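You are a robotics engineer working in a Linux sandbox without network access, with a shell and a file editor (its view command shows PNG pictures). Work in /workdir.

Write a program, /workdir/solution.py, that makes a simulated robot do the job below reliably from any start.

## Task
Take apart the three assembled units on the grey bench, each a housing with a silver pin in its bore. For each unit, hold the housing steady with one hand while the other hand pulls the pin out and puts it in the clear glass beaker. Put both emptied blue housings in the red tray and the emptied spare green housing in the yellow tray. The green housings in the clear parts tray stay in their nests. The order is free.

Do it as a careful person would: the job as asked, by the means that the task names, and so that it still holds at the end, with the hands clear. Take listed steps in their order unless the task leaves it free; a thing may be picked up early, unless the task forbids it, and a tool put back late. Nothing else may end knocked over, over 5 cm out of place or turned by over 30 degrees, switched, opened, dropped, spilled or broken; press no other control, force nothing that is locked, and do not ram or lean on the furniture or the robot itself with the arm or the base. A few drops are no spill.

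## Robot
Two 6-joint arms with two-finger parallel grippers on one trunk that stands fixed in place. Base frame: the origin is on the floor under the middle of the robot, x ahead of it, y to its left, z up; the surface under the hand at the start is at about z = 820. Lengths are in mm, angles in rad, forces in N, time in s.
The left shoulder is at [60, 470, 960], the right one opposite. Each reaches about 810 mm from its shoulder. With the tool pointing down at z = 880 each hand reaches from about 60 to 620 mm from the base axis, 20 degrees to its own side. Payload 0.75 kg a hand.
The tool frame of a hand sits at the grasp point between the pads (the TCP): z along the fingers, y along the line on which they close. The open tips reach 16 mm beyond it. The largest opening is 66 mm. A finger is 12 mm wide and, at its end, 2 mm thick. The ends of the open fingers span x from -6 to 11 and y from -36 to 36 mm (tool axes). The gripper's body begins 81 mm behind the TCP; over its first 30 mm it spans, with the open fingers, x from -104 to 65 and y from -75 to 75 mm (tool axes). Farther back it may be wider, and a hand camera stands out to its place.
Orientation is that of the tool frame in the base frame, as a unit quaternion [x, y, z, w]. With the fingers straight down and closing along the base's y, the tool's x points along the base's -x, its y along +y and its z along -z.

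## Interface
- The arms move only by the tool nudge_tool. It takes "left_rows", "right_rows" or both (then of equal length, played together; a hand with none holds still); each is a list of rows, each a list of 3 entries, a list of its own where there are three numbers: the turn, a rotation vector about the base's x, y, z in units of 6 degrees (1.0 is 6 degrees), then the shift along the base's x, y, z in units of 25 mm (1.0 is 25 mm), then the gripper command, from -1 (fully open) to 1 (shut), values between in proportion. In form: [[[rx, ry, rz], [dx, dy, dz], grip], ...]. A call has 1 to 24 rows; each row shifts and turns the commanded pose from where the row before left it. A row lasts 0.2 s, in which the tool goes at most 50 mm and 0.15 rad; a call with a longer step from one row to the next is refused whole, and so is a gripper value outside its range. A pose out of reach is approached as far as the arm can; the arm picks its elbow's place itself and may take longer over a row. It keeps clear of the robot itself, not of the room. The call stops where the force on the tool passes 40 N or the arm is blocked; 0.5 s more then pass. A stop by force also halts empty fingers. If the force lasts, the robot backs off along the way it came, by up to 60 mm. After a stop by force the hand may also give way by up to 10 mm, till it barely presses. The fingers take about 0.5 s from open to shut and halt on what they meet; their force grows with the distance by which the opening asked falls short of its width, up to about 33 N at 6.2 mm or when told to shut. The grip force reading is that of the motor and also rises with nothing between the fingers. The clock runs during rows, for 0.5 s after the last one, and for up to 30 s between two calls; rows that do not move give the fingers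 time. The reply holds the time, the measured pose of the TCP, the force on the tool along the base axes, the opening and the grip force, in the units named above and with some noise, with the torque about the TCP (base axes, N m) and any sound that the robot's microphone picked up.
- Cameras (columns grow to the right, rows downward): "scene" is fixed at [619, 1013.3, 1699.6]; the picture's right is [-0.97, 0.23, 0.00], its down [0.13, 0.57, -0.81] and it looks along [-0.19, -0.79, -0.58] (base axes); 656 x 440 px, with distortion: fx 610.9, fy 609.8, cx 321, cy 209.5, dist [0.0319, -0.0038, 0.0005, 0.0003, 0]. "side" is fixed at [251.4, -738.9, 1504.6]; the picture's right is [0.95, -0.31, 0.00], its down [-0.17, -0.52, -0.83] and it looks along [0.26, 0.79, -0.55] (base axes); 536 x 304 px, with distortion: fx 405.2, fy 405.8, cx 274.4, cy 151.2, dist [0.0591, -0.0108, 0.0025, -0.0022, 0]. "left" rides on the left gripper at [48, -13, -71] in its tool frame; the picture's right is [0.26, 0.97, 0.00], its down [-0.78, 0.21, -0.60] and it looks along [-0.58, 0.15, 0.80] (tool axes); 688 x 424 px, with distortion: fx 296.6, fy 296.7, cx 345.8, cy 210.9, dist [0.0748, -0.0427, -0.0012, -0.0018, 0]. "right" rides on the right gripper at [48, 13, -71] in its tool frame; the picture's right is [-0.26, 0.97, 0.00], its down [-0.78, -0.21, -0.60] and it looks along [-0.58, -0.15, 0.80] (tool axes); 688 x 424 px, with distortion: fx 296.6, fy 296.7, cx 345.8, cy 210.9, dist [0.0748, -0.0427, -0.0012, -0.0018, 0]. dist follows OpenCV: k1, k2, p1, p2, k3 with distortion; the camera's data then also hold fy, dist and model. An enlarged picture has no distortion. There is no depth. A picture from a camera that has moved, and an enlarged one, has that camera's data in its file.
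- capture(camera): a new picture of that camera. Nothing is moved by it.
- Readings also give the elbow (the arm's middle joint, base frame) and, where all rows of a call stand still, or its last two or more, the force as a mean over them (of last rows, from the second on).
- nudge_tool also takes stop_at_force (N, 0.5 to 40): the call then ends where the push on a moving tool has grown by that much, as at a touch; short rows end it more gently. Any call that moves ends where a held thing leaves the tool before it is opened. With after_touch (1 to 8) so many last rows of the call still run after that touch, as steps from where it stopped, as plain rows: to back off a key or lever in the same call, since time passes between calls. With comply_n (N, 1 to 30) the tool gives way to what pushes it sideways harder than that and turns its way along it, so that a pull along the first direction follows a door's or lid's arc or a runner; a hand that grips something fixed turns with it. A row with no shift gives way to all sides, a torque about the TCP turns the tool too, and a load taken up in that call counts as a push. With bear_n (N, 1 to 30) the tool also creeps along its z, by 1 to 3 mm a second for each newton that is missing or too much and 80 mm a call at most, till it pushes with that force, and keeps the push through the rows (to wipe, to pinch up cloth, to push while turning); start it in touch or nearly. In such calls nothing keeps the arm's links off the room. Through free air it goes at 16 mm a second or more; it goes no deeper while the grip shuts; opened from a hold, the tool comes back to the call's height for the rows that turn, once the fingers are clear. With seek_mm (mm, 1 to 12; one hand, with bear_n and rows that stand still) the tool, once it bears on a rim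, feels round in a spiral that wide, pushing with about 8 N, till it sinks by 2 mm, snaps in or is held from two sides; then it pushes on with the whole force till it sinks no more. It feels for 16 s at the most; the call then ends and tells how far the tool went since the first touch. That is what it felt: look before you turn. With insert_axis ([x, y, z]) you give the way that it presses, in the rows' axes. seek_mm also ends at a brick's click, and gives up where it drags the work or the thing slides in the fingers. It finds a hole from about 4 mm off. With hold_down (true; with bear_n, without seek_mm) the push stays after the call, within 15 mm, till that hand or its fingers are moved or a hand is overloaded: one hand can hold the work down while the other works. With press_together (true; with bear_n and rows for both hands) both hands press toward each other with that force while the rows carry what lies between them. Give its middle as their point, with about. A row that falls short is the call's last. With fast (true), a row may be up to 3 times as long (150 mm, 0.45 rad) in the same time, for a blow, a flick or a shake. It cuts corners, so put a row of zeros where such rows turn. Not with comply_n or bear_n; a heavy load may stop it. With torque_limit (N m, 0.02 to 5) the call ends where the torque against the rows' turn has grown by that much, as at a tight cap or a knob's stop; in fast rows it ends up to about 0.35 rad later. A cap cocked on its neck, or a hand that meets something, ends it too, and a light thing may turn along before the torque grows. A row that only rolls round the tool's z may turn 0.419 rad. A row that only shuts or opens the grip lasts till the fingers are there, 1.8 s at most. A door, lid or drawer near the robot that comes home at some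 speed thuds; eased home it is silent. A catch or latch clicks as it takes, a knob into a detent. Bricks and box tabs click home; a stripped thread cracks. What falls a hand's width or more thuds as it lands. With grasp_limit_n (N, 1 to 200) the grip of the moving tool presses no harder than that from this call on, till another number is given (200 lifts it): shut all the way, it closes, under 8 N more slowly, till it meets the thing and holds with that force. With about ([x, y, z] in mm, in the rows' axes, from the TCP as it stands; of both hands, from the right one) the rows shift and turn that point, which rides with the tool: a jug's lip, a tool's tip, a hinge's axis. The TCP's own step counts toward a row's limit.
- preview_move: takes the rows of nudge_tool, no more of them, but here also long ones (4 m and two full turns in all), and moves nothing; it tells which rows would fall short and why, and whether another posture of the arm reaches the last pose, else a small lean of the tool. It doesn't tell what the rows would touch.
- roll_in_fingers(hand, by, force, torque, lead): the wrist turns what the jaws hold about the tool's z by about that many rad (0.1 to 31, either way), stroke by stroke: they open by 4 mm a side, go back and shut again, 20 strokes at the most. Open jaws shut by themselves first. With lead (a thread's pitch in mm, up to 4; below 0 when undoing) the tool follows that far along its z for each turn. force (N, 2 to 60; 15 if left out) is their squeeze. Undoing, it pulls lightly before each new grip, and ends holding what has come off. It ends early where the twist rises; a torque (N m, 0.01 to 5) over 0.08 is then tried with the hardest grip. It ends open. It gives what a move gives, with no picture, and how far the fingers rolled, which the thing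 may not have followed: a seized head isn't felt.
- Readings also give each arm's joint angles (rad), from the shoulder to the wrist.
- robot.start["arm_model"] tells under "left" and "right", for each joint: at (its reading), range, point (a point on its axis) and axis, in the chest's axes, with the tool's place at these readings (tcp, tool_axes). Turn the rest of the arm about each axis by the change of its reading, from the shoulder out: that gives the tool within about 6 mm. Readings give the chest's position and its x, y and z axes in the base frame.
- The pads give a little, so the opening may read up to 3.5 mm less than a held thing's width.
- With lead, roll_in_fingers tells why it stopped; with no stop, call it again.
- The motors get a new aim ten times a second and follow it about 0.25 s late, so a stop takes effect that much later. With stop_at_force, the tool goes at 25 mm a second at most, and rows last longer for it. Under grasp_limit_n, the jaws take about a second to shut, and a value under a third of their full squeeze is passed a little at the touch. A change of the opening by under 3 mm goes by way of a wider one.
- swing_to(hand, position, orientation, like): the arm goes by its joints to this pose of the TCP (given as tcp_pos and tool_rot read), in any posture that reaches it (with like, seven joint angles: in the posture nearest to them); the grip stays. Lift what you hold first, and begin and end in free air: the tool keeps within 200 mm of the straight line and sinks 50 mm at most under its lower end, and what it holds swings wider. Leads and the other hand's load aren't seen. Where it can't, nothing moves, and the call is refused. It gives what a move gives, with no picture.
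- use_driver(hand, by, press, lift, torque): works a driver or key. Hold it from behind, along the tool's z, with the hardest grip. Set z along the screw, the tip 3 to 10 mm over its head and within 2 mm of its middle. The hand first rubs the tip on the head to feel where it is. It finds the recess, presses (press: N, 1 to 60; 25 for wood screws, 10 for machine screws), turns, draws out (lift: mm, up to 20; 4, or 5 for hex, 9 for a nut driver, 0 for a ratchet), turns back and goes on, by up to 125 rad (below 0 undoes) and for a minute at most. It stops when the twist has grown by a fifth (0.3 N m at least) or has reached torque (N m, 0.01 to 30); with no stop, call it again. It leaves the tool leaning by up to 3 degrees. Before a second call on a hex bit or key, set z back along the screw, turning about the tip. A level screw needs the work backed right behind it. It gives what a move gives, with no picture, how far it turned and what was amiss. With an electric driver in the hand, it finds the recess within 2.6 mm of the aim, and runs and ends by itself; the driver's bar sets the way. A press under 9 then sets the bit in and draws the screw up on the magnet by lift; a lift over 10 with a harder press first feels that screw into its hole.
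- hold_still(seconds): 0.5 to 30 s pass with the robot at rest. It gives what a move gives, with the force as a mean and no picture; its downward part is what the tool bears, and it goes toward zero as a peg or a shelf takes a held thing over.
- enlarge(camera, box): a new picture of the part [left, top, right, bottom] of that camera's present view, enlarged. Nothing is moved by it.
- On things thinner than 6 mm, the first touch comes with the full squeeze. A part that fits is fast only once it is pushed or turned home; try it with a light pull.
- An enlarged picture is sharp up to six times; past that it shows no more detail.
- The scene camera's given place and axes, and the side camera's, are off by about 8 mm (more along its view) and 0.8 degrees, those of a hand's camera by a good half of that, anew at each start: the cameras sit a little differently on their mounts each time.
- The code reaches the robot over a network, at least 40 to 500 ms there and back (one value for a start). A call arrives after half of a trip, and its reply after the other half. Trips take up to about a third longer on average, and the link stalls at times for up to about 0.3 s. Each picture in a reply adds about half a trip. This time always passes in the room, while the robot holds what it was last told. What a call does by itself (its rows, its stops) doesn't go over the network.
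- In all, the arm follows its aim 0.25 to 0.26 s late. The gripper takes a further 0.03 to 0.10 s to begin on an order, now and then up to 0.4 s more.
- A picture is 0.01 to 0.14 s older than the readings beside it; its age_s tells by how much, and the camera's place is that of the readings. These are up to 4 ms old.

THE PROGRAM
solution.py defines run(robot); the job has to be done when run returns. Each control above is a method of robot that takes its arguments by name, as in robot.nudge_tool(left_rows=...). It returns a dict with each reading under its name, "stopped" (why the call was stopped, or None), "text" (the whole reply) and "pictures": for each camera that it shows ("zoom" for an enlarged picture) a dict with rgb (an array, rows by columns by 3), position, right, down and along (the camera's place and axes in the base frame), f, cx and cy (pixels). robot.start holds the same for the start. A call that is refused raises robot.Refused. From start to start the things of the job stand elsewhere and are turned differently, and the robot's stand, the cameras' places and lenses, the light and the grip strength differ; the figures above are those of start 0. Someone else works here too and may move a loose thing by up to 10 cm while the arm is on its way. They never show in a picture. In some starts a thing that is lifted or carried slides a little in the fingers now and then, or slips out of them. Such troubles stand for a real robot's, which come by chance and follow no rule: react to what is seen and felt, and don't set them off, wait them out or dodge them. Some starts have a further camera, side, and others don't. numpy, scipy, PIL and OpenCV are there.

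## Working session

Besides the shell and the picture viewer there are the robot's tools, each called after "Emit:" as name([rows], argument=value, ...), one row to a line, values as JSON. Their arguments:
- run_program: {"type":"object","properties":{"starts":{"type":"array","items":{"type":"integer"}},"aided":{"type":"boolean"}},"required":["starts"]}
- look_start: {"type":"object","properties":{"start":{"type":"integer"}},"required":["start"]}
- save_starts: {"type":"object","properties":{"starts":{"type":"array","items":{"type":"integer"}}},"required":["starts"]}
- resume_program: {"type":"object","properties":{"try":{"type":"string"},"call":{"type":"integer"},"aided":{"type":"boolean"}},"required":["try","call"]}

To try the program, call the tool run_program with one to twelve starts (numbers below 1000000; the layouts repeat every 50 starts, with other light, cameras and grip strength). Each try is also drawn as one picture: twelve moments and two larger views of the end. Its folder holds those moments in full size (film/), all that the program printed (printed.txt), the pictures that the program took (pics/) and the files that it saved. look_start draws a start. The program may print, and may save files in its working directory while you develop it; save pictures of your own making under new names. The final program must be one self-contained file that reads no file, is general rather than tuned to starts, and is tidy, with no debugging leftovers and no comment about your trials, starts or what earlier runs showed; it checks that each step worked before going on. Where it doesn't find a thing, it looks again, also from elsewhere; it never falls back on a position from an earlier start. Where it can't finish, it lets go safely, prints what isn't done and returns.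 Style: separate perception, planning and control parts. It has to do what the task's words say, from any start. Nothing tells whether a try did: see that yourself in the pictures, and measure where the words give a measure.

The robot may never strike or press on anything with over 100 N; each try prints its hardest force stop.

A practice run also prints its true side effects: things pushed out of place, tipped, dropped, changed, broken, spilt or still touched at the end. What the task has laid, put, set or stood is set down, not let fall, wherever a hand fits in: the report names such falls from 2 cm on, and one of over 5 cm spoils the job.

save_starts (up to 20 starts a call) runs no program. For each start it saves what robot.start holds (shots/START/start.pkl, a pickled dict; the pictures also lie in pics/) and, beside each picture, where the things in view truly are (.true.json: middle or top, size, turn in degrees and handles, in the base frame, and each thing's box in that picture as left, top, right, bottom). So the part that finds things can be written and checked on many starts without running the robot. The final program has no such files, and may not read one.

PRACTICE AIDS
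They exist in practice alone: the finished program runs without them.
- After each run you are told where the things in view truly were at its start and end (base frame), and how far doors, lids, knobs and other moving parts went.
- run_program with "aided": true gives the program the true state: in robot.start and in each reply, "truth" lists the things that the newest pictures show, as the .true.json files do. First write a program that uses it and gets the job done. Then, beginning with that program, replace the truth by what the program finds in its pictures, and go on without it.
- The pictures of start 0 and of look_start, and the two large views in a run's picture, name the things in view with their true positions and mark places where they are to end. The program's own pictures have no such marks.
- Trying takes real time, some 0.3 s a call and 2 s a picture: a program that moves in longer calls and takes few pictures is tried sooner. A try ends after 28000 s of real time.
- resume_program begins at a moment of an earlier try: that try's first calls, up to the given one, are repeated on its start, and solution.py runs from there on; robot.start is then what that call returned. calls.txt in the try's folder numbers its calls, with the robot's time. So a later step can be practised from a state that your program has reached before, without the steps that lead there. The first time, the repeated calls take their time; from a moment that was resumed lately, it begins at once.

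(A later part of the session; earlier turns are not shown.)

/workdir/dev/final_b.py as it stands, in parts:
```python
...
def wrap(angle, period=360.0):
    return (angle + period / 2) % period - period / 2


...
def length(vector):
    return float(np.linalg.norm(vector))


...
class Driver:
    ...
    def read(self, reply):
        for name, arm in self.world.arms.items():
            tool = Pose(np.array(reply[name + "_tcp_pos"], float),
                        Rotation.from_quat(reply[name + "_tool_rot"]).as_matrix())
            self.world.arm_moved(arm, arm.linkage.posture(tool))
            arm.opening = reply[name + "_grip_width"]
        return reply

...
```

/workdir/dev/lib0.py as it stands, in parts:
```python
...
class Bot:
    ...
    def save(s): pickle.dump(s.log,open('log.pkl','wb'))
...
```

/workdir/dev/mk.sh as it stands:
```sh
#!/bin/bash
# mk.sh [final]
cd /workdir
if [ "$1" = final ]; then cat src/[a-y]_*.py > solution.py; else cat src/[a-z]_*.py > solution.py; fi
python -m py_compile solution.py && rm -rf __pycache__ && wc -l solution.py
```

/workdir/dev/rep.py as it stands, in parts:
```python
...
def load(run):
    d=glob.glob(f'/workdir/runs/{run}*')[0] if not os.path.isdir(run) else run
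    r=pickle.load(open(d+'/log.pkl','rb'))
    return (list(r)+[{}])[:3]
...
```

Emit:
run_program(starts=[623,624,626], aided=true)

```text
start 623: the program ran to its end; ended at 489 s after 308 calls; force stops 0; side effects: none; picture: runs/035_start623/film.png
truly, at the start (base frame, mm): bearing housing middle [460.0, -200.0, 831.0], turned -90.0 degrees; aluminium pin middle [460.0, -200.0, 848.0], turned -90.0 degrees; lab beaker middle [561.0, -48.0, 867.0], turned 1.0 degrees; bearing housing middle [460.0, -70.0, 831.0], turned -90.0 degrees; aluminium pin middle [460.0, -70.0, 848.0], turned -90.0 degrees; spare bearing housing middle [460.0, 60.0, 830.0], turned -90.0 degrees; short aluminium pin middle [460.0, 60.0, 844.0], turned -90.0 degrees; reject tray middle [617.0, -234.0, 837.0], turned -32.0 degrees; hold tray middle [678.0, 125.0, 837.0], turned 92.0 degrees
truly, at the end (base frame, mm): bearing housing middle [634.0, -220.0, 835.0], turned -126.0 degrees; aluminium pin middle [578.0, -76.0, 900.0], turned -67.0 degrees; lab beaker middle [564.0, -62.0, 867.0], turned -14.0 degrees; bearing housing middle [593.0, -283.0, 835.0], turned -29.0 degrees; aluminium pin middle [553.0, -75.0, 852.0], turned -110.0 degrees; spare bearing housing middle [654.0, 124.0, 834.0], turned -100.0 degrees; reject tray middle [617.0, -234.0, 837.0], turned -32.0 degrees; hold tray middle [678.0, 125.0, 837.0], turned 92.0 degrees
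truly, parts that move: inspect button slides from 0 (shut) to 4 (open) mm: -0 at the start, -0 to -0 on the way, -0 at the end; recipe dial turns from -45 (shut) to 45 (open) degrees: -45 at the start, -45 to -45 on the way, -45 at the end; beacon switch turns from 0 (shut) to 90 (open) degrees: 90 at the start, 90 to 90 on the way, 90 at the end; camera switch turns from 0 (shut) to 90 (open) degrees: 90 at the start, 90 to 90 on the way, 90 at the end
PINS ['r20 z80 t2', 'r17 z32 t0', 'r13 z28 t0'] True
[]

start 624: the program ran to its end; ended at 642 s after 328 calls; force stops 0; side effects: none; picture: runs/035_start624/film.png
truly, at the start (base frame, mm): bearing housing middle [410.0, -150.0, 831.0], turned -90.0 degrees; aluminium pin middle [410.0, -150.0, 848.0], turned -90.0 degrees; lab beaker middle [624.0, -12.0, 867.0], turned -123.0 degrees; bearing housing middle [410.0, -20.0, 831.0], turned -90.0 degrees; aluminium pin middle [410.0, -20.0, 848.0], turned -90.0 degrees; spare bearing housing middle [410.0, 110.0, 830.0], turned -90.0 degrees; short aluminium pin middle [410.0, 110.0, 844.0], turned -90.0 degrees; reject tray middle [581.0, -186.0, 837.0], turned 79.0 degrees; hold tray middle [580.0, 177.0, 839.0], turned -58.0 degrees; laptop power plug middle [590.0, -347.0, 865.0], turned 90.0 degrees; camera data plug middle [590.0, -433.0, 877.0], turned 90.0 degrees
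truly, at the end (base frame, mm): bearing housing middle [621.0, -195.0, 835.0], turned -154.0 degrees; lab beaker middle [618.0, -9.0, 867.0], turned -123.0 degrees; bearing housing middle [539.0, -182.0, 835.0], turned -108.0 degrees; aluminium pin middle [609.0, -27.0, 853.0], turned 170.0 degrees; spare bearing housing middle [561.0, 169.0, 835.0], turned -92.0 degrees; short aluminium pin middle [599.0, -6.0, 888.0], turned -26.0 degrees; reject tray middle [585.0, -190.0, 837.0], turned 78.0 degrees; hold tray middle [580.0, 177.0, 839.0], turned -58.0 degrees; laptop power plug middle [590.0, -347.0, 865.0], turned 90.0 degrees
truly, parts that move: inspect button slides from 0 (shut) to 4 (open) mm: -0 at the start, -0 to -0 on the way, -0 at the end; recipe dial turns from -45 (shut) to 45 (open) degrees: -45 at the start, -45 to -45 on the way, -45 at the end; beacon switch turns from 0 (shut) to 90 (open) degrees: 90 at the start, 90 to 90 on the way, 90 at the end; camera switch turns from 0 (shut) to 90 (open) degrees: 90 at the start, 90 to 90 on the way, 90 at the end
Setback: the right hand lost its load
Setback: the right hand missed the housing
PINS ['r19 z68 t6', 'r6 z33 t45', 'r20 z33 t179'] True
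[]

start 626: the program ran to its end; ended at 438 s after 242 calls; force stops 0; side effects: none; picture: runs/035_start626/film.png
truly, at the start (base frame, mm): bearing housing middle [410.0, -150.0, 831.0], turned -90.0 degrees; aluminium pin middle [410.0, -150.0, 848.0], turned -90.0 degrees; lab beaker middle [621.0, -21.0, 867.0], turned -143.0 degrees; bearing housing middle [410.0, -20.0, 831.0], turned -90.0 degrees; aluminium pin middle [410.0, -20.0, 848.0], turned -90.0 degrees; spare bearing housing middle [410.0, 110.0, 830.0], turned -90.0 degrees; short aluminium pin middle [410.0, 110.0, 844.0], turned -90.0 degrees; reject tray middle [591.0, -191.0, 837.0], turned 100.0 degrees; hold tray middle [597.0, 157.0, 837.0], turned 147.0 degrees
truly, at the end (base frame, mm): bearing housing middle [631.0, -185.0, 835.0], turned -101.0 degrees; aluminium pin middle [612.0, -43.0, 852.0], turned -148.0 degrees; lab beaker middle [621.0, -25.0, 867.0], turned -145.0 degrees; bearing housing middle [550.0, -205.0, 835.0], turned -79.0 degrees; aluminium pin middle [635.0, -16.0, 852.0], turned -160.0 degrees; spare bearing housing middle [618.0, 188.0, 834.0], turned -71.0 degrees; short aluminium pin middle [608.0, -14.0, 848.0], turned -169.0 degrees; reject tray middle [591.0, -191.0, 837.0], turned 100.0 degrees; hold tray middle [597.0, 157.0, 837.0], turned 147.0 degrees; laptop power plug middle [590.0, -347.0, 865.0], turned 90.0 degrees
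truly, parts that move: inspect button slides from 0 (shut) to 4 (open) mm: -0 at the start, -0 to -0 on the way, -0 at the end; recipe dial turns from -45 (shut) to 45 (open) degrees: -45 at the start, -45 to -45 on the way, -45 at the end; beacon switch turns from 0 (shut) to 90 (open) degrees: 90 at the start, 90 to 90 on the way, 90 at the end; camera switch turns from 0 (shut) to 90 (open) degrees: 90 at the start, 90 to 90 on the way, 90 at the end
PINS ['r20 z32 t0', 'r17 z32 t0', 'r17 z28 t0'] False
[]
```

```bash
cd /workdir; cat > dev/t_bk.py <<'E'
exec(open('/workdir/dev/rep.py').read())
VERBOSE=False
R=[]
for d in sorted(sum([glob.glob(f'/workdir/runs/{r}*') for r in sys.argv[1:]],[])):
    try: start,log,snap=load(d)
    except Exception: continue
    S=[]
    for k,(n,kw,e) in enumerate(log):
        B=[t for t in (isinstance(e,dict) and e.get('truth')) or [] if t['name']=='lab beaker']
        if B: S.append((k+1,*B[0]['centre'][:2],B[0]['yaw'],B[0]['tilt']))
    if not S: continue
    S=np.array(S); dy=wrap(np.diff(S[:,3])); dp=np.linalg.norm(np.diff(S[:,1:3],axis=0),axis=1)
    R.append((abs(wrap(S[-1,3]-S[0,3])),length(S[-1,1:3]-S[0,1:3]),S[:,4].max(),d[-12:],[(int(S[i+1,0]),int(dy[i]),int(dp[i])) for i in np.nonzero((abs(dy)>2.5)|(dp>6))[0]]))
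print(len(R),'turn',np.percentile([r[0] for r in R],[50,90,97,100]),'shift',np.percentile([r[1] for r in R],[50,90,97,100]),'tilt',np.percentile([r[2] for r in R],[50,90,97,100]))
for r in sorted(R)[::-1][:6]: print(r)
for r in sorted(R,key=lambda r:-r[1])[:4]: print(r)
E
python dev/t_bk.py 031 032 033 034 035; grep -n "DROP\|lower\|29.5\|pins\|SETB" runs/035_start623/trace.txt | cut -c1-200
```

```text
47 turn [ 3.   6.4 10.  15. ] shift [ 9.2 17.4 21.4 22.8] tilt [0.  0.  1.2 5. ]
(np.float64(15.0), 14.317821063276353, np.float64(0.0), '035_start623', [(67, -7, 7), (149, -5, 7)])
(np.float64(10.0), 22.847319317591726, np.float64(0.0), '034_start621', [(126, -7, 9)])
(np.float64(10.0), 7.0710678118654755, np.float64(0.0), '032_start532', [(123, 6, 8)])
(np.float64(9.0), 3.0, np.float64(0.0), '033_start603', [(57, 0, 7), (244, -7, 9)])
(np.float64(7.0), 21.93171219946131, np.float64(5.0), '032_start500', [(246, -3, 4)])
(np.float64(6.0), 18.867962264113206, np.float64(0.0), '033_start609', [(51, -6, 8)])
(np.float64(10.0), 22.847319317591726, np.float64(0.0), '034_start621', [(126, -7, 9)])
(np.float64(7.0), 21.93171219946131, np.float64(5.0), '032_start500', [(246, -3, 4)])
(np.float64(3.0), 20.615528128088304, np.float64(2.0), '032_start534', [(58, 0, 11)])
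(np.float64(2.0), 19.0, np.float64(0.0), '033_start634', [(54, -1, 8)])
32:[46] DROP right  right cpu 17
42:[60]   lower True foot 69
47:[66]   lower True foot 50
48:[67]   opening right 29.5 -> 29.9
55:[83]   pins [('b', [-9, -15, 33], 0)] 2 [0.51]  true [([-10, -15, 32], 0)]
68:[103]   lower True foot 6
75:[113]   pins [('b', [-9, -15, 32], 0)] 2 [0.51]  true [([-10, -15, 32], 0)]
91:[131] DROP right  right cpu 46
102:[145]   lower True foot 69
106:[148]   lower True foot 55
107:[149]   opening right 29.5 -> 29.5
114:[164]   pins [('b', [-13, -14, 33], 1), ('g', [9, 8, 26], 1)] 2 [0.52, 0.43, 0.36]  true [([-13, -13, 32], 0), ([8, 8, 28], 0)]
127:[187]   lower True foot 7
134:[197]   pins [('b', [-13, -13, 32], 0), ('g', [9, 8, 27], 1)] 2 [0.54, 0.42, 0.34]  true [([-13, -13, 32], 0), ([8, 8, 28], 0)]
149:[219]   pins [('b', [-13, -13, 32], 1), ('g', [9, 9, 27], 0)] 2 [0.54, 0.4, 0.33]  true [([-13, -13, 32], 0), ([8, 8, 28], 0)]
167:[237] DROP left  left cpu 98
179:[255]   lower True foot 70
183:[259]   lower True foot 54
184:[260]   opening left 29.5 -> 29.9
191:[275]   pins [('b', [-13, -14, 32], 1), ('g', [8, 9, 27], 2), ('b', [13, -15, 80], 1)] 2 [0.56, 0.3, 0.61, 0.51, 0.19]  true [([12, -14, 80], 2), ([-13, -13, 32], 0)]
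204:[298]   lower True foot 6
211:[308]   pins [('b', [-13, -14, 32], 1), ('g', [8, 9, 27], 1), ('b', [13, -15, 80], 1)] 2 [0.54, 0.32, 0.6, 0.49, 0.19]  true [([12, -14, 80], 2), ([-13, -13, 32], 0)]
```

```bash
cd /workdir; dev/mk.sh final; cmp solution.py dev/final_b.py && echo same; wc -l solution.py; python3 -c "import ast;ast.parse(open('solution.py').read())"; grep -n "truth\|open(\|pickle\|imwrite" solution.py | head
```

```text
2458 solution.py
same
2458 solution.py
```

Emit:
run_program(starts=[40,41,42,43,44,45,46,47,48,49])

```text
start 40: the program ran to its end; ended at 405 s after 251 calls; force stops 0; side effects: none; picture: runs/036_start40/film.png
truly, at the start (base frame, mm): bearing housing middle [360.0, -200.0, 831.0], turned -90.0 degrees; aluminium pin middle [360.0, -200.0, 848.0], turned -90.0 degrees; lab beaker middle [478.0, -55.0, 867.0], turned 27.0 degrees; bearing housing middle [360.0, -70.0, 831.0], turned -90.0 degrees; aluminium pin middle [360.0, -70.0, 848.0], turned -90.0 degrees; spare bearing housing middle [360.0, 60.0, 830.0], turned -90.0 degrees; short aluminium pin middle [360.0, 60.0, 844.0], turned -90.0 degrees; reject tray middle [575.0, -197.0, 837.0], turned -79.0 degrees; hold tray middle [503.0, 115.0, 837.0], turned 2.0 degrees; laptop power plug middle [540.0, -397.0, 865.0], turned 90.0 degrees; inspect button middle [555.0, 262.0, 880.0], slid to -0.0 (shut 0.0, open 4.0); recipe dial middle [555.0, 317.0, 880.0], turned to -45.0 degrees (shut -45.0, open 45.0); camera data plug middle [540.0, -483.0, 877.0], turned 90.0 degrees
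truly, at the end (base frame, mm): bearing housing middle [615.0, -191.0, 835.0], turned -122.0 degrees; aluminium pin middle [464.0, -44.0, 852.0], turned 5.0 degrees; lab beaker middle [480.0, -48.0, 867.0], turned 17.0 degrees; bearing housing middle [532.0, -209.0, 835.0], turned -87.0 degrees; aluminium pin middle [493.0, -35.0, 852.0], turned -93.0 degrees; spare bearing housing middle [514.0, 141.0, 834.0], turned -79.0 degrees; short aluminium pin middle [484.0, -66.0, 848.0], turned -81.0 degrees; reject tray middle [575.0, -197.0, 837.0], turned -80.0 degrees; hold tray middle [503.0, 115.0, 837.0], turned 2.0 degrees; recipe dial middle [555.0, 317.0, 880.0], turned to -45.0 degrees (shut -45.0, open 45.0); inspect button middle [555.0, 262.0, 880.0], slid to -0.0 (shut 0.0, open 4.0); beacon switch middle [555.0, 372.0, 880.0], turned to 90.0 degrees (shut 0.0, open 90.0); laptop power plug middle [540.0, -397.0, 865.0], turned 90.0 degrees; camera switch middle [555.0, 425.0, 880.0], turned to 90.0 degrees (shut 0.0, open 90.0); camera data plug middle [540.0, -483.0, 877.0], turned 90.0 degrees
truly, parts that move: inspect button slides from 0 (shut) to 4 (open) mm: -0 at the start, -0 to -0 on the way, -0 at the end; recipe dial turns from -45 (shut) to 45 (open) degrees: -45 at the start, -45 to -45 on the way, -45 at the end; beacon switch turns from 0 (shut) to 90 (open) degrees: 90 at the start, 90 to 90 on the way, 90 at the end; camera switch turns from 0 (shut) to 90 (open) degrees: 90 at the start, 90 to 90 on the way, 90 at the end

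start 41: the program ran to its end; ended at 491 s after 282 calls; force stops 0; side effects: none; picture: runs/036_start41/film.png
truly, at the start (base frame, mm): bearing housing middle [460.0, -200.0, 831.0], turned -90.0 degrees; aluminium pin middle [460.0, -200.0, 848.0], turned -90.0 degrees; lab beaker middle [566.0, -73.0, 867.0], turned 65.0 degrees; bearing housing middle [460.0, -70.0, 831.0], turned -90.0 degrees; aluminium pin middle [460.0, -70.0, 848.0], turned -90.0 degrees; spare bearing housing middle [460.0, 60.0, 830.0], turned -90.0 degrees; short aluminium pin middle [460.0, 60.0, 844.0], turned -90.0 degrees; reject tray middle [625.0, -237.0, 837.0], turned 106.0 degrees; hold tray middle [689.0, 144.0, 837.0], turned 97.0 degrees
truly, at the end (base frame, mm): bearing housing middle [659.0, -228.0, 835.0], turned -48.0 degrees; aluminium pin middle [574.0, -86.0, 852.0], turned -66.0 degrees; lab beaker middle [566.0, -72.0, 867.0], turned 60.0 degrees; bearing housing middle [584.0, -249.0, 835.0], turned -92.0 degrees; aluminium pin middle [575.0, -55.0, 852.0], turned -114.0 degrees; spare bearing housing middle [643.0, 141.0, 834.0], turned 17.0 degrees; short aluminium pin middle [551.0, -63.0, 848.0], turned -153.0 degrees; reject tray middle [625.0, -237.0, 837.0], turned 106.0 degrees; hold tray middle [689.0, 144.0, 837.0], turned 97.0 degrees
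truly, parts that move: inspect button slides from 0 (shut) to 4 (open) mm: -0 at the start, -0 to -0 on the way, -0 at the end; recipe dial turns from -45 (shut) to 45 (open) degrees: -45 at the start, -45 to -45 on the way, -45 at the end; beacon switch turns from 0 (shut) to 90 (open) degrees: 90 at the start, 90 to 90 on the way, 90 at the end; camera switch turns from 0 (shut) to 90 (open) degrees: 90 at the start, 90 to 90 on the way, 90 at the end
Setback: the blue housing has been moved

start 42: the program ran to its end; ended at 404 s after 242 calls; force stops 0; side effects: none; picture: runs/036_start42/film.png
truly, at the start (base frame, mm): bearing housing middle [360.0, -200.0, 831.0], turned -90.0 degrees; aluminium pin middle [360.0, -200.0, 848.0], turned -90.0 degrees; lab beaker middle [566.0, -4.0, 867.0], turned -2.0 degrees; bearing housing middle [360.0, -70.0, 831.0], turned -90.0 degrees; aluminium pin middle [360.0, -70.0, 848.0], turned -90.0 degrees; spare bearing housing middle [360.0, 60.0, 830.0], turned -90.0 degrees; short aluminium pin middle [360.0, 60.0, 844.0], turned -90.0 degrees; reject tray middle [612.0, -252.0, 837.0], turned -20.0 degrees; hold tray middle [582.0, 160.0, 839.0], turned -79.0 degrees; laptop power plug middle [540.0, -397.0, 865.0], turned 90.0 degrees; inspect button middle [555.0, 262.0, 880.0], slid to -0.0 (shut 0.0, open 4.0); recipe dial middle [555.0, 317.0, 880.0], turned to -45.0 degrees (shut -45.0, open 45.0); camera data plug middle [540.0, -483.0, 877.0], turned 90.0 degrees
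truly, at the end (base frame, mm): bearing housing middle [595.0, -296.0, 835.0], turned -33.0 degrees; aluminium pin middle [582.0, -4.0, 852.0], turned -45.0 degrees; lab beaker middle [563.0, -7.0, 867.0], turned 1.0 degrees; bearing housing middle [631.0, -236.0, 835.0], turned -120.0 degrees; aluminium pin middle [564.0, -25.0, 852.0], turned -77.0 degrees; spare bearing housing middle [562.0, 155.0, 835.0], turned -53.0 degrees; short aluminium pin middle [555.0, 3.0, 848.0], turned -40.0 degrees; reject tray middle [612.0, -252.0, 837.0], turned -20.0 degrees; hold tray middle [582.0, 160.0, 839.0], turned -79.0 degrees; recipe dial middle [555.0, 317.0, 880.0], turned to -45.0 degrees (shut -45.0, open 45.0); inspect button middle [555.0, 262.0, 880.0], slid to -0.0 (shut 0.0, open 4.0); laptop power plug middle [540.0, -397.0, 865.0], turned 90.0 degrees; beacon switch middle [555.0, 372.0, 880.0], turned to 90.0 degrees (shut 0.0, open 90.0); camera switch middle [555.0, 425.0, 880.0], turned to 90.0 degrees (shut 0.0, open 90.0); camera data plug middle [540.0, -483.0, 877.0], turned 90.0 degrees
truly, parts that move: inspect button slides from 0 (shut) to 4 (open) mm: -0 at the start, -0 to -0 on the way, -0 at the end; recipe dial turns from -45 (shut) to 45 (open) degrees: -45 at the start, -45 to -45 on the way, -45 at the end; beacon switch turns from 0 (shut) to 90 (open) degrees: 90 at the start, 90 to 90 on the way, 90 at the end; camera switch turns from 0 (shut) to 90 (open) degrees: 90 at the start, 90 to 90 on the way, 90 at the end

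start 43: the program ran to its end; ended at 570 s after 265 calls; force stops 0; side effects: none; picture: runs/036_start43/film.png
truly, at the start (base frame, mm): bearing housing middle [360.0, 0.0, 831.0], turned -90.0 degrees; aluminium pin middle [360.0, 0.0, 848.0], turned -90.0 degrees; lab beaker middle [651.0, 112.0, 867.0], turned -13.0 degrees; bearing housing middle [360.0, 130.0, 831.0], turned -90.0 degrees; aluminium pin middle [360.0, 130.0, 848.0], turned -90.0 degrees; spare bearing housing middle [360.0, 260.0, 830.0], turned -90.0 degrees; short aluminium pin middle [360.0, 260.0, 844.0], turned -90.0 degrees; reject tray middle [605.0, -49.0, 837.0], turned 74.0 degrees; hold tray middle [624.0, 278.0, 837.0], turned -178.0 degrees; inspect button middle [555.0, 462.0, 880.0], slid to -0.0 (shut 0.0, open 4.0); recipe dial middle [555.0, 517.0, 880.0], turned to -45.0 degrees (shut -45.0, open 45.0); beacon switch middle [555.0, 572.0, 880.0], turned to 90.0 degrees (shut 0.0, open 90.0); camera data plug middle [540.0, -283.0, 877.0], turned 90.0 degrees; enter key middle [691.0, -605.0, 988.0], slid to -0.0 (shut 0.0, open 2.0); camera switch middle [555.0, 625.0, 880.0], turned to 90.0 degrees (shut 0.0, open 90.0)
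truly, at the end (base frame, mm): bearing housing middle [560.0, -36.0, 835.0], turned -171.0 degrees; aluminium pin middle [676.0, 113.0, 852.0], turned -23.0 degrees; lab beaker middle [657.0, 120.0, 867.0], turned -25.0 degrees; bearing housing middle [629.0, -57.0, 835.0], turned -153.0 degrees; aluminium pin middle [652.0, 135.0, 852.0], turned -20.0 degrees; spare bearing housing middle [626.0, 315.0, 834.0], turned -59.0 degrees; short aluminium pin middle [648.0, 106.0, 848.0], turned -25.0 degrees; reject tray middle [605.0, -49.0, 837.0], turned 74.0 degrees; hold tray middle [624.0, 278.0, 837.0], turned -178.0 degrees; camera data plug middle [540.0, -283.0, 877.0], turned 90.0 degrees; laptop power plug middle [540.0, -197.0, 865.0], turned 90.0 degrees; inspect button middle [555.0, 462.0, 880.0], slid to -0.0 (shut 0.0, open 4.0)
truly, parts that move: inspect button slides from 0 (shut) to 4 (open) mm: -0 at the start, -0 to -0 on the way, -0 at the end; recipe dial turns from -45 (shut) to 45 (open) degrees: -45 at the start, -45 to -45 on the way, -45 at the end; beacon switch turns from 0 (shut) to 90 (open) degrees: 90 at the start, 90 to 90 on the way, 90 at the end; enter key slides from 0 (shut) to 2 (open) mm: -0 at the start, -0 to -0 on the way, -0 at the end; camera switch turns from 0 (shut) to 90 (open) degrees: 90 at the start, 90 to 90 on the way, 90 at the end
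Setback: the blue housing is no longer before the right hand

start 44: the program ran to its end; ended at 410 s after 237 calls; force stops 0; side effects: none; picture: runs/036_start44/film.png
truly, at the start (base frame, mm): bearing housing middle [360.0, -150.0, 831.0], turned -90.0 degrees; aluminium pin middle [360.0, -150.0, 848.0], turned -90.0 degrees; lab beaker middle [637.0, -3.0, 867.0], turned -160.0 degrees; bearing housing middle [360.0, -20.0, 831.0], turned -90.0 degrees; aluminium pin middle [360.0, -20.0, 848.0], turned -90.0 degrees; spare bearing housing middle [360.0, 110.0, 830.0], turned -90.0 degrees; short aluminium pin middle [360.0, 110.0, 844.0], turned -90.0 degrees; reject tray middle [528.0, -191.0, 837.0], turned 139.0 degrees; hold tray middle [567.0, 169.0, 837.0], turned -25.0 degrees; inspect button middle [555.0, 312.0, 880.0], slid to -0.0 (shut 0.0, open 4.0); laptop power plug middle [540.0, -347.0, 865.0], turned 90.0 degrees; recipe dial middle [555.0, 367.0, 880.0], turned to -45.0 degrees (shut -45.0, open 45.0)
truly, at the end (base frame, mm): bearing housing middle [559.0, -155.0, 835.0], turned -126.0 degrees; aluminium pin middle [632.0, -13.0, 850.0], turned -26.0 degrees; lab beaker middle [631.0, -11.0, 867.0], turned -158.0 degrees; bearing housing middle [504.0, -219.0, 835.0], turned -118.0 degrees; aluminium pin middle [612.0, -4.0, 888.0], turned -72.0 degrees; spare bearing housing middle [556.0, 136.0, 834.0], turned -75.0 degrees; short aluminium pin middle [635.0, -30.0, 886.0], turned -126.0 degrees; reject tray middle [528.0, -191.0, 837.0], turned 139.0 degrees; hold tray middle [567.0, 169.0, 837.0], turned -25.0 degrees; laptop power plug middle [540.0, -347.0, 865.0], turned 90.0 degrees;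 inspect button middle [555.0, 312.0, 880.0], slid to -0.0 (shut 0.0, open 4.0); camera data plug middle [540.0, -433.0, 877.0], turned 90.0 degrees; recipe dial middle [555.0, 367.0, 880.0], turned to -45.0 degrees (shut -45.0, open 45.0); beacon switch middle [555.0, 422.0, 880.0], turned to 90.0 degrees (shut 0.0, open 90.0)
truly, parts that move: inspect button slides from 0 (shut) to 4 (open) mm: -0 at the start, -0 to -0 on the way, -0 at the end; recipe dial turns from -45 (shut) to 45 (open) degrees: -45 at the start, -45 to -45 on the way, -45 at the end; beacon switch turns from 0 (shut) to 90 (open) degrees: 90 at the start, 90 to 90 on the way, 90 at the end; camera switch turns from 0 (shut) to 90 (open) degrees: 90 at the start, 90 to 90 on the way, 90 at the end

start 45: the program ran to its end; ended at 415 s after 252 calls; force stops 0; side effects: none; picture: runs/036_start45/film.png
truly, at the start (base frame, mm): bearing housing middle [360.0, -100.0, 831.0], turned -90.0 degrees; aluminium pin middle [360.0, -100.0, 848.0], turned -90.0 degrees; lab beaker middle [464.0, 21.0, 867.0], turned -73.0 degrees; bearing housing middle [360.0, 30.0, 831.0], turned -90.0 degrees; aluminium pin middle [360.0, 30.0, 848.0], turned -90.0 degrees; spare bearing housing middle [360.0, 160.0, 830.0], turned -90.0 degrees; short aluminium pin middle [360.0, 160.0, 844.0], turned -90.0 degrees; reject tray middle [607.0, -131.0, 837.0], turned -76.0 degrees; hold tray middle [629.0, 120.0, 837.0], turned -164.0 degrees; inspect button middle [555.0, 362.0, 880.0], slid to -0.0 (shut 0.0, open 4.0); laptop power plug middle [540.0, -297.0, 865.0], turned 90.0 degrees; recipe dial middle [555.0, 417.0, 880.0], turned to -45.0 degrees (shut -45.0,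 open 45.0); beacon switch middle [555.0, 472.0, 880.0], turned to 90.0 degrees (shut 0.0, open 90.0); camera data plug middle [540.0, -383.0, 877.0], turned 90.0 degrees
truly, at the end (base frame, mm): bearing housing middle [563.0, -141.0, 835.0], turned -88.0 degrees; aluminium pin middle [478.0, 21.0, 852.0], turned -5.0 degrees; lab beaker middle [460.0, 21.0, 867.0], turned -71.0 degrees; bearing housing middle [643.0, -122.0, 835.0], turned -74.0 degrees; aluminium pin middle [458.0, 1.0, 852.0], turned -76.0 degrees; spare bearing housing middle [624.0, 142.0, 834.0], turned 4.0 degrees; short aluminium pin middle [450.0, 33.0, 848.0], turned -79.0 degrees; reject tray middle [607.0, -131.0, 837.0], turned -76.0 degrees; hold tray middle [629.0, 120.0, 837.0], turned -164.0 degrees; laptop power plug middle [540.0, -297.0, 865.0], turned 90.0 degrees; camera data plug middle [540.0, -383.0, 877.0], turned 90.0 degrees; inspect button middle [555.0, 362.0, 880.0], slid to -0.0 (shut 0.0, open 4.0); recipe dial middle [555.0, 417.0, 880.0], turned to -45.0 degrees (shut -45.0, open 45.0)
truly, parts that move: inspect button slides from 0 (shut) to 4 (open) mm: -0 at the start, -0 to -0 on the way, -0 at the end; recipe dial turns from -45 (shut) to 45 (open) degrees: -45 at the start, -45 to -45 on the way, -45 at the end; beacon switch turns from 0 (shut) to 90 (open) degrees: 90 at the start, 90 to 90 on the way, 90 at the end; camera switch turns from 0 (shut) to 90 (open) degrees: 90 at the start, 90 to 90 on the way, 90 at the end

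start 46: the program ran to its end; ended at 443 s after 265 calls; force stops 2, the hardest at 40 N; side effects: none; picture: runs/036_start46/film.png
truly, at the start (base frame, mm): bearing housing middle [360.0, -100.0, 831.0], turned -90.0 degrees; aluminium pin middle [360.0, -100.0, 848.0], turned -90.0 degrees; lab beaker middle [630.0, 22.0, 867.0], turned -145.0 degrees; bearing housing middle [360.0, 30.0, 831.0], turned -90.0 degrees; aluminium pin middle [360.0, 30.0, 848.0], turned -90.0 degrees; spare bearing housing middle [360.0, 160.0, 830.0], turned -90.0 degrees; short aluminium pin middle [360.0, 160.0, 844.0], turned -90.0 degrees; reject tray middle [598.0, -138.0, 837.0], turned -115.0 degrees; hold tray middle [501.0, 162.0, 837.0], turned 98.0 degrees; inspect button middle [555.0, 362.0, 880.0], slid to -0.0 (shut 0.0, open 4.0); laptop power plug middle [540.0, -297.0, 865.0], turned 90.0 degrees; recipe dial middle [555.0, 417.0, 880.0], turned to -45.0 degrees (shut -45.0, open 45.0); camera data plug middle [540.0, -383.0, 877.0], turned 90.0 degrees
truly, at the end (base frame, mm): bearing housing middle [556.0, -118.0, 835.0], turned -131.0 degrees; lab beaker middle [642.0, 0.0, 867.0], turned -147.0 degrees; bearing housing middle [638.0, -144.0, 835.0], turned -115.0 degrees; aluminium pin middle [623.0, -8.0, 887.0], turned -57.0 degrees; spare bearing housing middle [539.0, 154.0, 834.0], turned -83.0 degrees; short aluminium pin middle [655.0, -12.0, 885.0], turned -170.0 degrees; reject tray middle [598.0, -138.0, 837.0], turned -115.0 degrees; hold tray middle [501.0, 162.0, 837.0], turned 98.0 degrees; laptop power plug middle [540.0, -297.0, 865.0], turned 90.0 degrees; camera data plug middle [540.0, -383.0, 877.0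], turned 90.0 degrees; inspect button middle [555.0, 362.0, 880.0], slid to -0.0 (shut 0.0, open 4.0); recipe dial middle [555.0, 417.0, 880.0], turned to -45.0 degrees (shut -45.0, open 45.0)
truly, parts that move: inspect button slides from 0 (shut) to 4 (open) mm: -0 at the start, -0 to -0 on the way, -0 at the end; recipe dial turns from -45 (shut) to 45 (open) degrees: -45 at the start, -45 to -45 on the way, -45 at the end; beacon switch turns from 0 (shut) to 90 (open) degrees: 90 at the start, 90 to 90 on the way, 90 at the end; camera switch turns from 0 (shut) to 90 (open) degrees: 90 at the start, 90 to 90 on the way, 90 at the end

start 47: the program ran to its end; ended at 530 s after 289 calls; force stops 0; side effects: none; picture: runs/036_start47/film.png
truly, at the start (base frame, mm): bearing housing middle [360.0, -100.0, 831.0], turned -90.0 degrees; aluminium pin middle [360.0, -100.0, 848.0], turned -90.0 degrees; lab beaker middle [623.0, 31.0, 867.0], turned 5.0 degrees; bearing housing middle [360.0, 30.0, 831.0], turned -90.0 degrees; aluminium pin middle [360.0, 30.0, 848.0], turned -90.0 degrees; spare bearing housing middle [360.0, 160.0, 830.0], turned -90.0 degrees; short aluminium pin middle [360.0, 160.0, 844.0], turned -90.0 degrees; reject tray middle [566.0, -124.0, 837.0], turned -91.0 degrees; hold tray middle [615.0, 196.0, 837.0], turned 15.0 degrees; inspect button middle [555.0, 362.0, 880.0], slid to -0.0 (shut 0.0, open 4.0); laptop power plug middle [540.0, -297.0, 865.0], turned 90.0 degrees; recipe dial middle [555.0, 417.0, 880.0], turned to -45.0 degrees (shut -45.0, open 45.0); camera data plug middle [540.0, -383.0, 877.0], turned 90.0 degrees; beacon switch middle [555.0, 472.0, 880.0], turned to 90.0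 degrees (shut 0.0, open 90.0)
truly, at the end (base frame, mm): bearing housing middle [521.0, -122.0, 835.0], turned -98.0 degrees; aluminium pin middle [642.0, 2.0, 852.0], turned -45.0 degrees; lab beaker middle [630.0, 17.0, 867.0], turned 5.0 degrees; bearing housing middle [590.0, -125.0, 835.0], turned -146.0 degrees; aluminium pin middle [617.0, 16.0, 852.0], turned -34.0 degrees; spare bearing housing middle [598.0, 217.0, 834.0], turned -55.0 degrees; short aluminium pin middle [645.0, 30.0, 848.0], turned -12.0 degrees; reject tray middle [566.0, -124.0, 837.0], turned -91.0 degrees; hold tray middle [615.0, 196.0, 837.0], turned 15.0 degrees; laptop power plug middle [540.0, -297.0, 865.0], turned 90.0 degrees; camera data plug middle [540.0, -383.0, 877.0], turned 90.0 degrees; inspect button middle [555.0, 362.0, 880.0], slid to -0.0 (shut 0.0, open 4.0); recipe dial middle [555.0, 417.0, 880.0], turned to -45.0 degrees (shut -45.0, open 45.0); beacon switch middle [555.0, 472.0, 880.0], turned to 90.0 degrees (shut 0.0, open 90.0)
truly, parts that move: inspect button slides from 0 (shut) to 4 (open) mm: -0 at the start, -0 to -0 on the way, -0 at the end; recipe dial turns from -45 (shut) to 45 (open) degrees: -45 at the start, -45 to -45 on the way, -45 at the end; beacon switch turns from 0 (shut) to 90 (open) degrees: 90 at the start, 90 to 90 on the way, 90 at the end; camera switch turns from 0 (shut) to 90 (open) degrees: 90 at the start, 90 to 90 on the way, 90 at the end
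Setback: the pin is held up on its way into the beaker

start 48: the program ran to its end; ended at 786 s after 385 calls; force stops 2, the hardest at 40 N; side effects: none; picture: runs/036_start48/film.png
truly, at the start (base frame, mm): bearing housing middle [410.0, -200.0, 831.0], turned -90.0 degrees; aluminium pin middle [410.0, -200.0, 848.0], turned -90.0 degrees; lab beaker middle [558.0, -65.0, 867.0], turned 68.0 degrees; bearing housing middle [410.0, -70.0, 831.0], turned -90.0 degrees; aluminium pin middle [410.0, -70.0, 848.0], turned -90.0 degrees; spare bearing housing middle [410.0, 60.0, 830.0], turned -90.0 degrees; short aluminium pin middle [410.0, 60.0, 844.0], turned -90.0 degrees; reject tray middle [588.0, -239.0, 837.0], turned 133.0 degrees; hold tray middle [693.0, 115.0, 837.0], turned -175.0 degrees; laptop power plug middle [590.0, -397.0, 865.0], turned 90.0 degrees; inspect button middle [605.0, 262.0, 880.0], slid to -0.0 (shut 0.0, open 4.0)
truly, at the end (base frame, mm): bearing housing middle [625.0, -221.0, 835.0], turned -120.0 degrees; aluminium pin middle [549.0, -77.0, 852.0], turned -71.0 degrees; lab beaker middle [564.0, -70.0, 867.0], turned 68.0 degrees; bearing housing middle [557.0, -274.0, 835.0], turned -52.0 degrees; aluminium pin middle [571.0, -53.0, 852.0], turned -126.0 degrees; spare bearing housing middle [680.0, 152.0, 834.0], turned 7.0 degrees; short aluminium pin middle [579.0, -79.0, 848.0], turned -177.0 degrees; reject tray middle [589.0, -239.0, 837.0], turned 133.0 degrees; hold tray middle [693.0, 115.0, 837.0], turned -175.0 degrees; laptop power plug middle [590.0, -397.0, 865.0], turned 90.0 degrees
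truly, parts that move: inspect button slides from 0 (shut) to 4 (open) mm: -0 at the start, -0 to -0 on the way, -0 at the end; recipe dial turns from -45 (shut) to 45 (open) degrees: -45 at the start, -45 to -45 on the way, -45 at the end; beacon switch turns from 0 (shut) to 90 (open) degrees: 90 at the start, 90 to 90 on the way, 90 at the end; camera switch turns from 0 (shut) to 90 (open) degrees: 90 at the start, 90 to 90 on the way, 90 at the end
Setback: the left hand lost its load
Setback: the pin is held up on its way into the beaker

start 49: the program ran to its end; ended at 488 s after 258 calls; force stops 0; side effects: none; picture: runs/036_start49/film.png
truly, at the start (base frame, mm): bearing housing middle [410.0, -200.0, 831.0], turned -90.0 degrees; aluminium pin middle [410.0, -200.0, 848.0], turned -90.0 degrees; lab beaker middle [650.0, -81.0, 867.0], turned 165.0 degrees; bearing housing middle [410.0, -70.0, 831.0], turned -90.0 degrees; aluminium pin middle [410.0, -70.0, 848.0], turned -90.0 degrees; spare bearing housing middle [410.0, 60.0, 830.0], turned -90.0 degrees; short aluminium pin middle [410.0, 60.0, 844.0], turned -90.0 degrees; reject tray middle [576.0, -246.0, 837.0], turned 57.0 degrees; hold tray middle [662.0, 134.0, 837.0], turned -100.0 degrees; inspect button middle [605.0, 262.0, 880.0], slid to -0.0 (shut 0.0, open 4.0)
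truly, at the end (base frame, mm): bearing housing middle [546.0, -226.0, 835.0], turned -84.0 degrees; aluminium pin middle [666.0, -90.0, 852.0], turned -127.0 degrees; lab beaker middle [654.0, -80.0, 867.0], turned 169.0 degrees; bearing housing middle [614.0, -272.0, 835.0], turned -107.0 degrees; aluminium pin middle [654.0, -67.0, 852.0], turned -142.0 degrees; spare bearing housing middle [624.0, 129.0, 834.0], turned -90.0 degrees; short aluminium pin middle [641.0, -90.0, 848.0], turned -117.0 degrees; reject tray middle [576.0, -246.0, 837.0], turned 57.0 degrees; hold tray middle [662.0, 134.0, 837.0], turned -100.0 degrees
truly, parts that move: inspect button slides from 0 (shut) to 4 (open) mm: -0 at the start, -0 to -0 on the way, -0 at the end; recipe dial turns from -45 (shut) to 45 (open) degrees: -45 at the start, -45 to -45 on the way, -45 at the end; beacon switch turns from 0 (shut) to 90 (open) degrees: 90 at the start, 90 to 90 on the way, 90 at the end; camera switch turns from 0 (shut) to 90 (open) degrees: 90 at the start, 90 to 90 on the way, 90 at the end
```

```bash
cd /workdir; for s in 40 41 42 43 44 45 46 47 48 49; do echo "== $s"; cat runs/036_start$s/printed.txt; ls runs/036_start$s/pics | grep -c side; done; ls runs/036_start46 runs/036_start46/film; ls runs/036_start46/pics | tail -20
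```

```text
== 40
16
== 41
Setback: the blue housing has been moved
20
== 42
16
== 43
Setback: the blue housing is no longer before the right hand
20
== 44
16
== 45
16
== 46
18
== 47
Setback: the pin is held up on its way into the beaker
18
== 48
Setback: the left hand lost its load
Setback: the pin is held up on its way into the beaker
24
== 49
18
runs/036_start46:
calls.txt
film
film.png
pics
printed.txt
solution.py

runs/036_start46/film:
00_0s.png
01_24s.png
02_49s.png
03_81s.png
04_110s.png
05_136s.png
06_170s.png
07_213s.png
08_266s.png
09_329s.png
10_387s.png
11_443s.png
275_zoom.json
275_zoom.png
276_zoom.json
276_zoom.png
279_left.json
279_left.png
281_left.json
281_left.png
286_left.json
286_left.png
296_left.json
296_left.png
299_scene.json
299_scene.png
300_side.json
300_side.png
301_zoom.json
301_zoom.png
302_zoom.json
302_zoom.png
```

View /workdir/runs/036_start46/film.png

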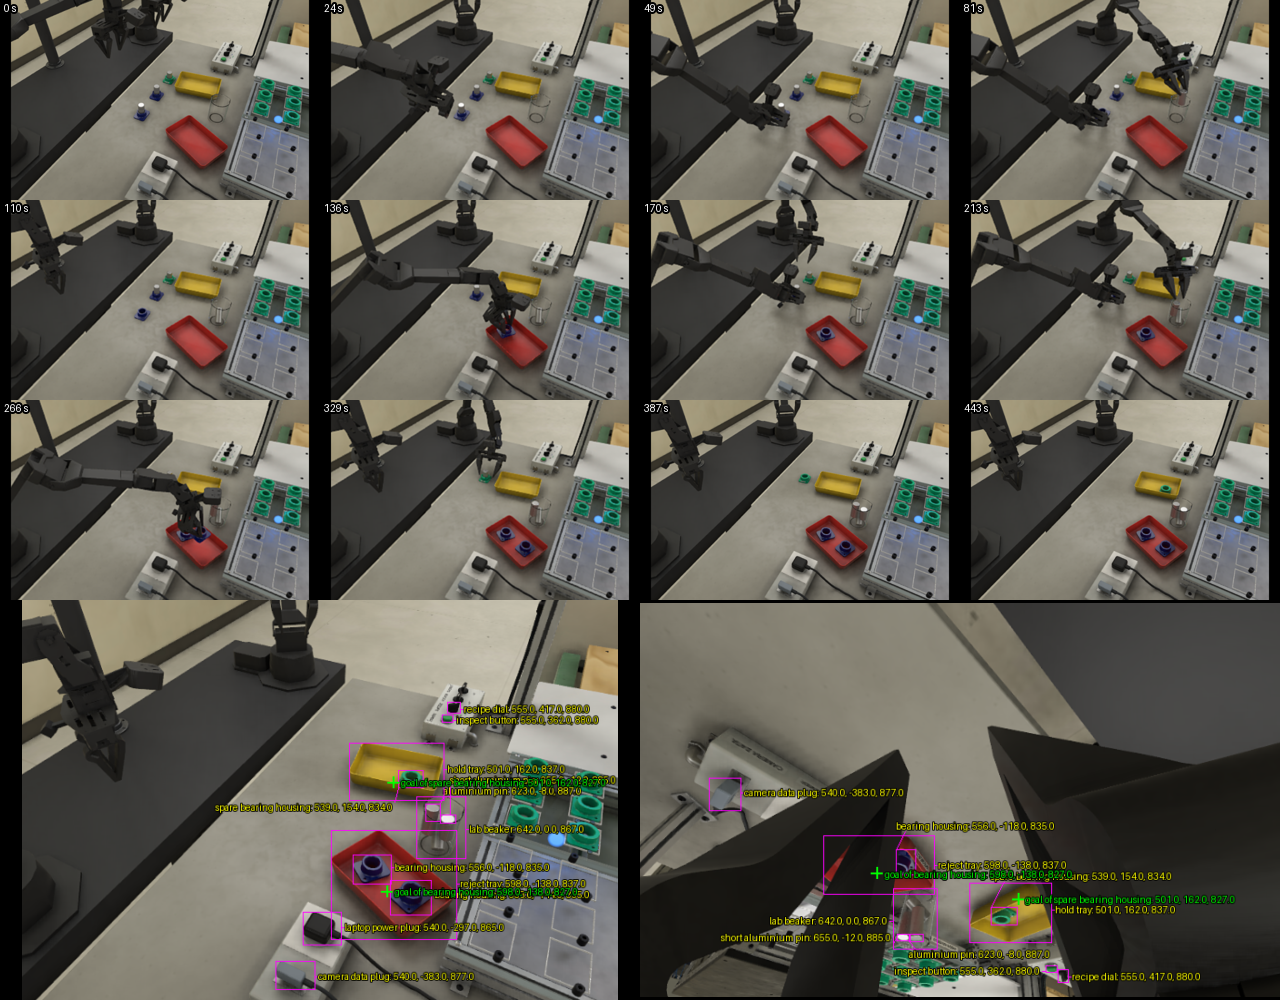

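```bash
cd /workdir; python3 - <<'E'
from PIL import Image
import glob
ims=[]
for s in (46,44):
    fs=sorted(glob.glob(f'runs/036_start{s}/pics/*_zoom.png'))
    print(s,fs[-6:])
    for f in fs[-4:]:
        im=Image.open(f).convert('RGB'); print(im.size)
        im.thumbnail((480,480)); ims.append(im)
W=Image.new('RGB',(480*4,480*2))
for i,im in enumerate(ims): W.paste(im,((i%4)*480,(i//4)*480))
W.save('dev/m.png')
E
```

```text
46 ['runs/036_start46/pics/224_zoom.png', 'runs/036_start46/pics/225_zoom.png', 'runs/036_start46/pics/275_zoom.png', 'runs/036_start46/pics/276_zoom.png', 'runs/036_start46/pics/301_zoom.png', 'runs/036_start46/pics/302_zoom.png']
(656, 444)
(536, 306)
(656, 444)
(536, 306)
44 ['runs/036_start44/pics/193_zoom.png', 'runs/036_start44/pics/194_zoom.png', 'runs/036_start44/pics/243_zoom.png', 'runs/036_start44/pics/244_zoom.png', 'runs/036_start44/pics/271_zoom.png', 'runs/036_start44/pics/272_zoom.png']
(656, 444)
(536, 306)
(656, 444)
(536, 306)
```

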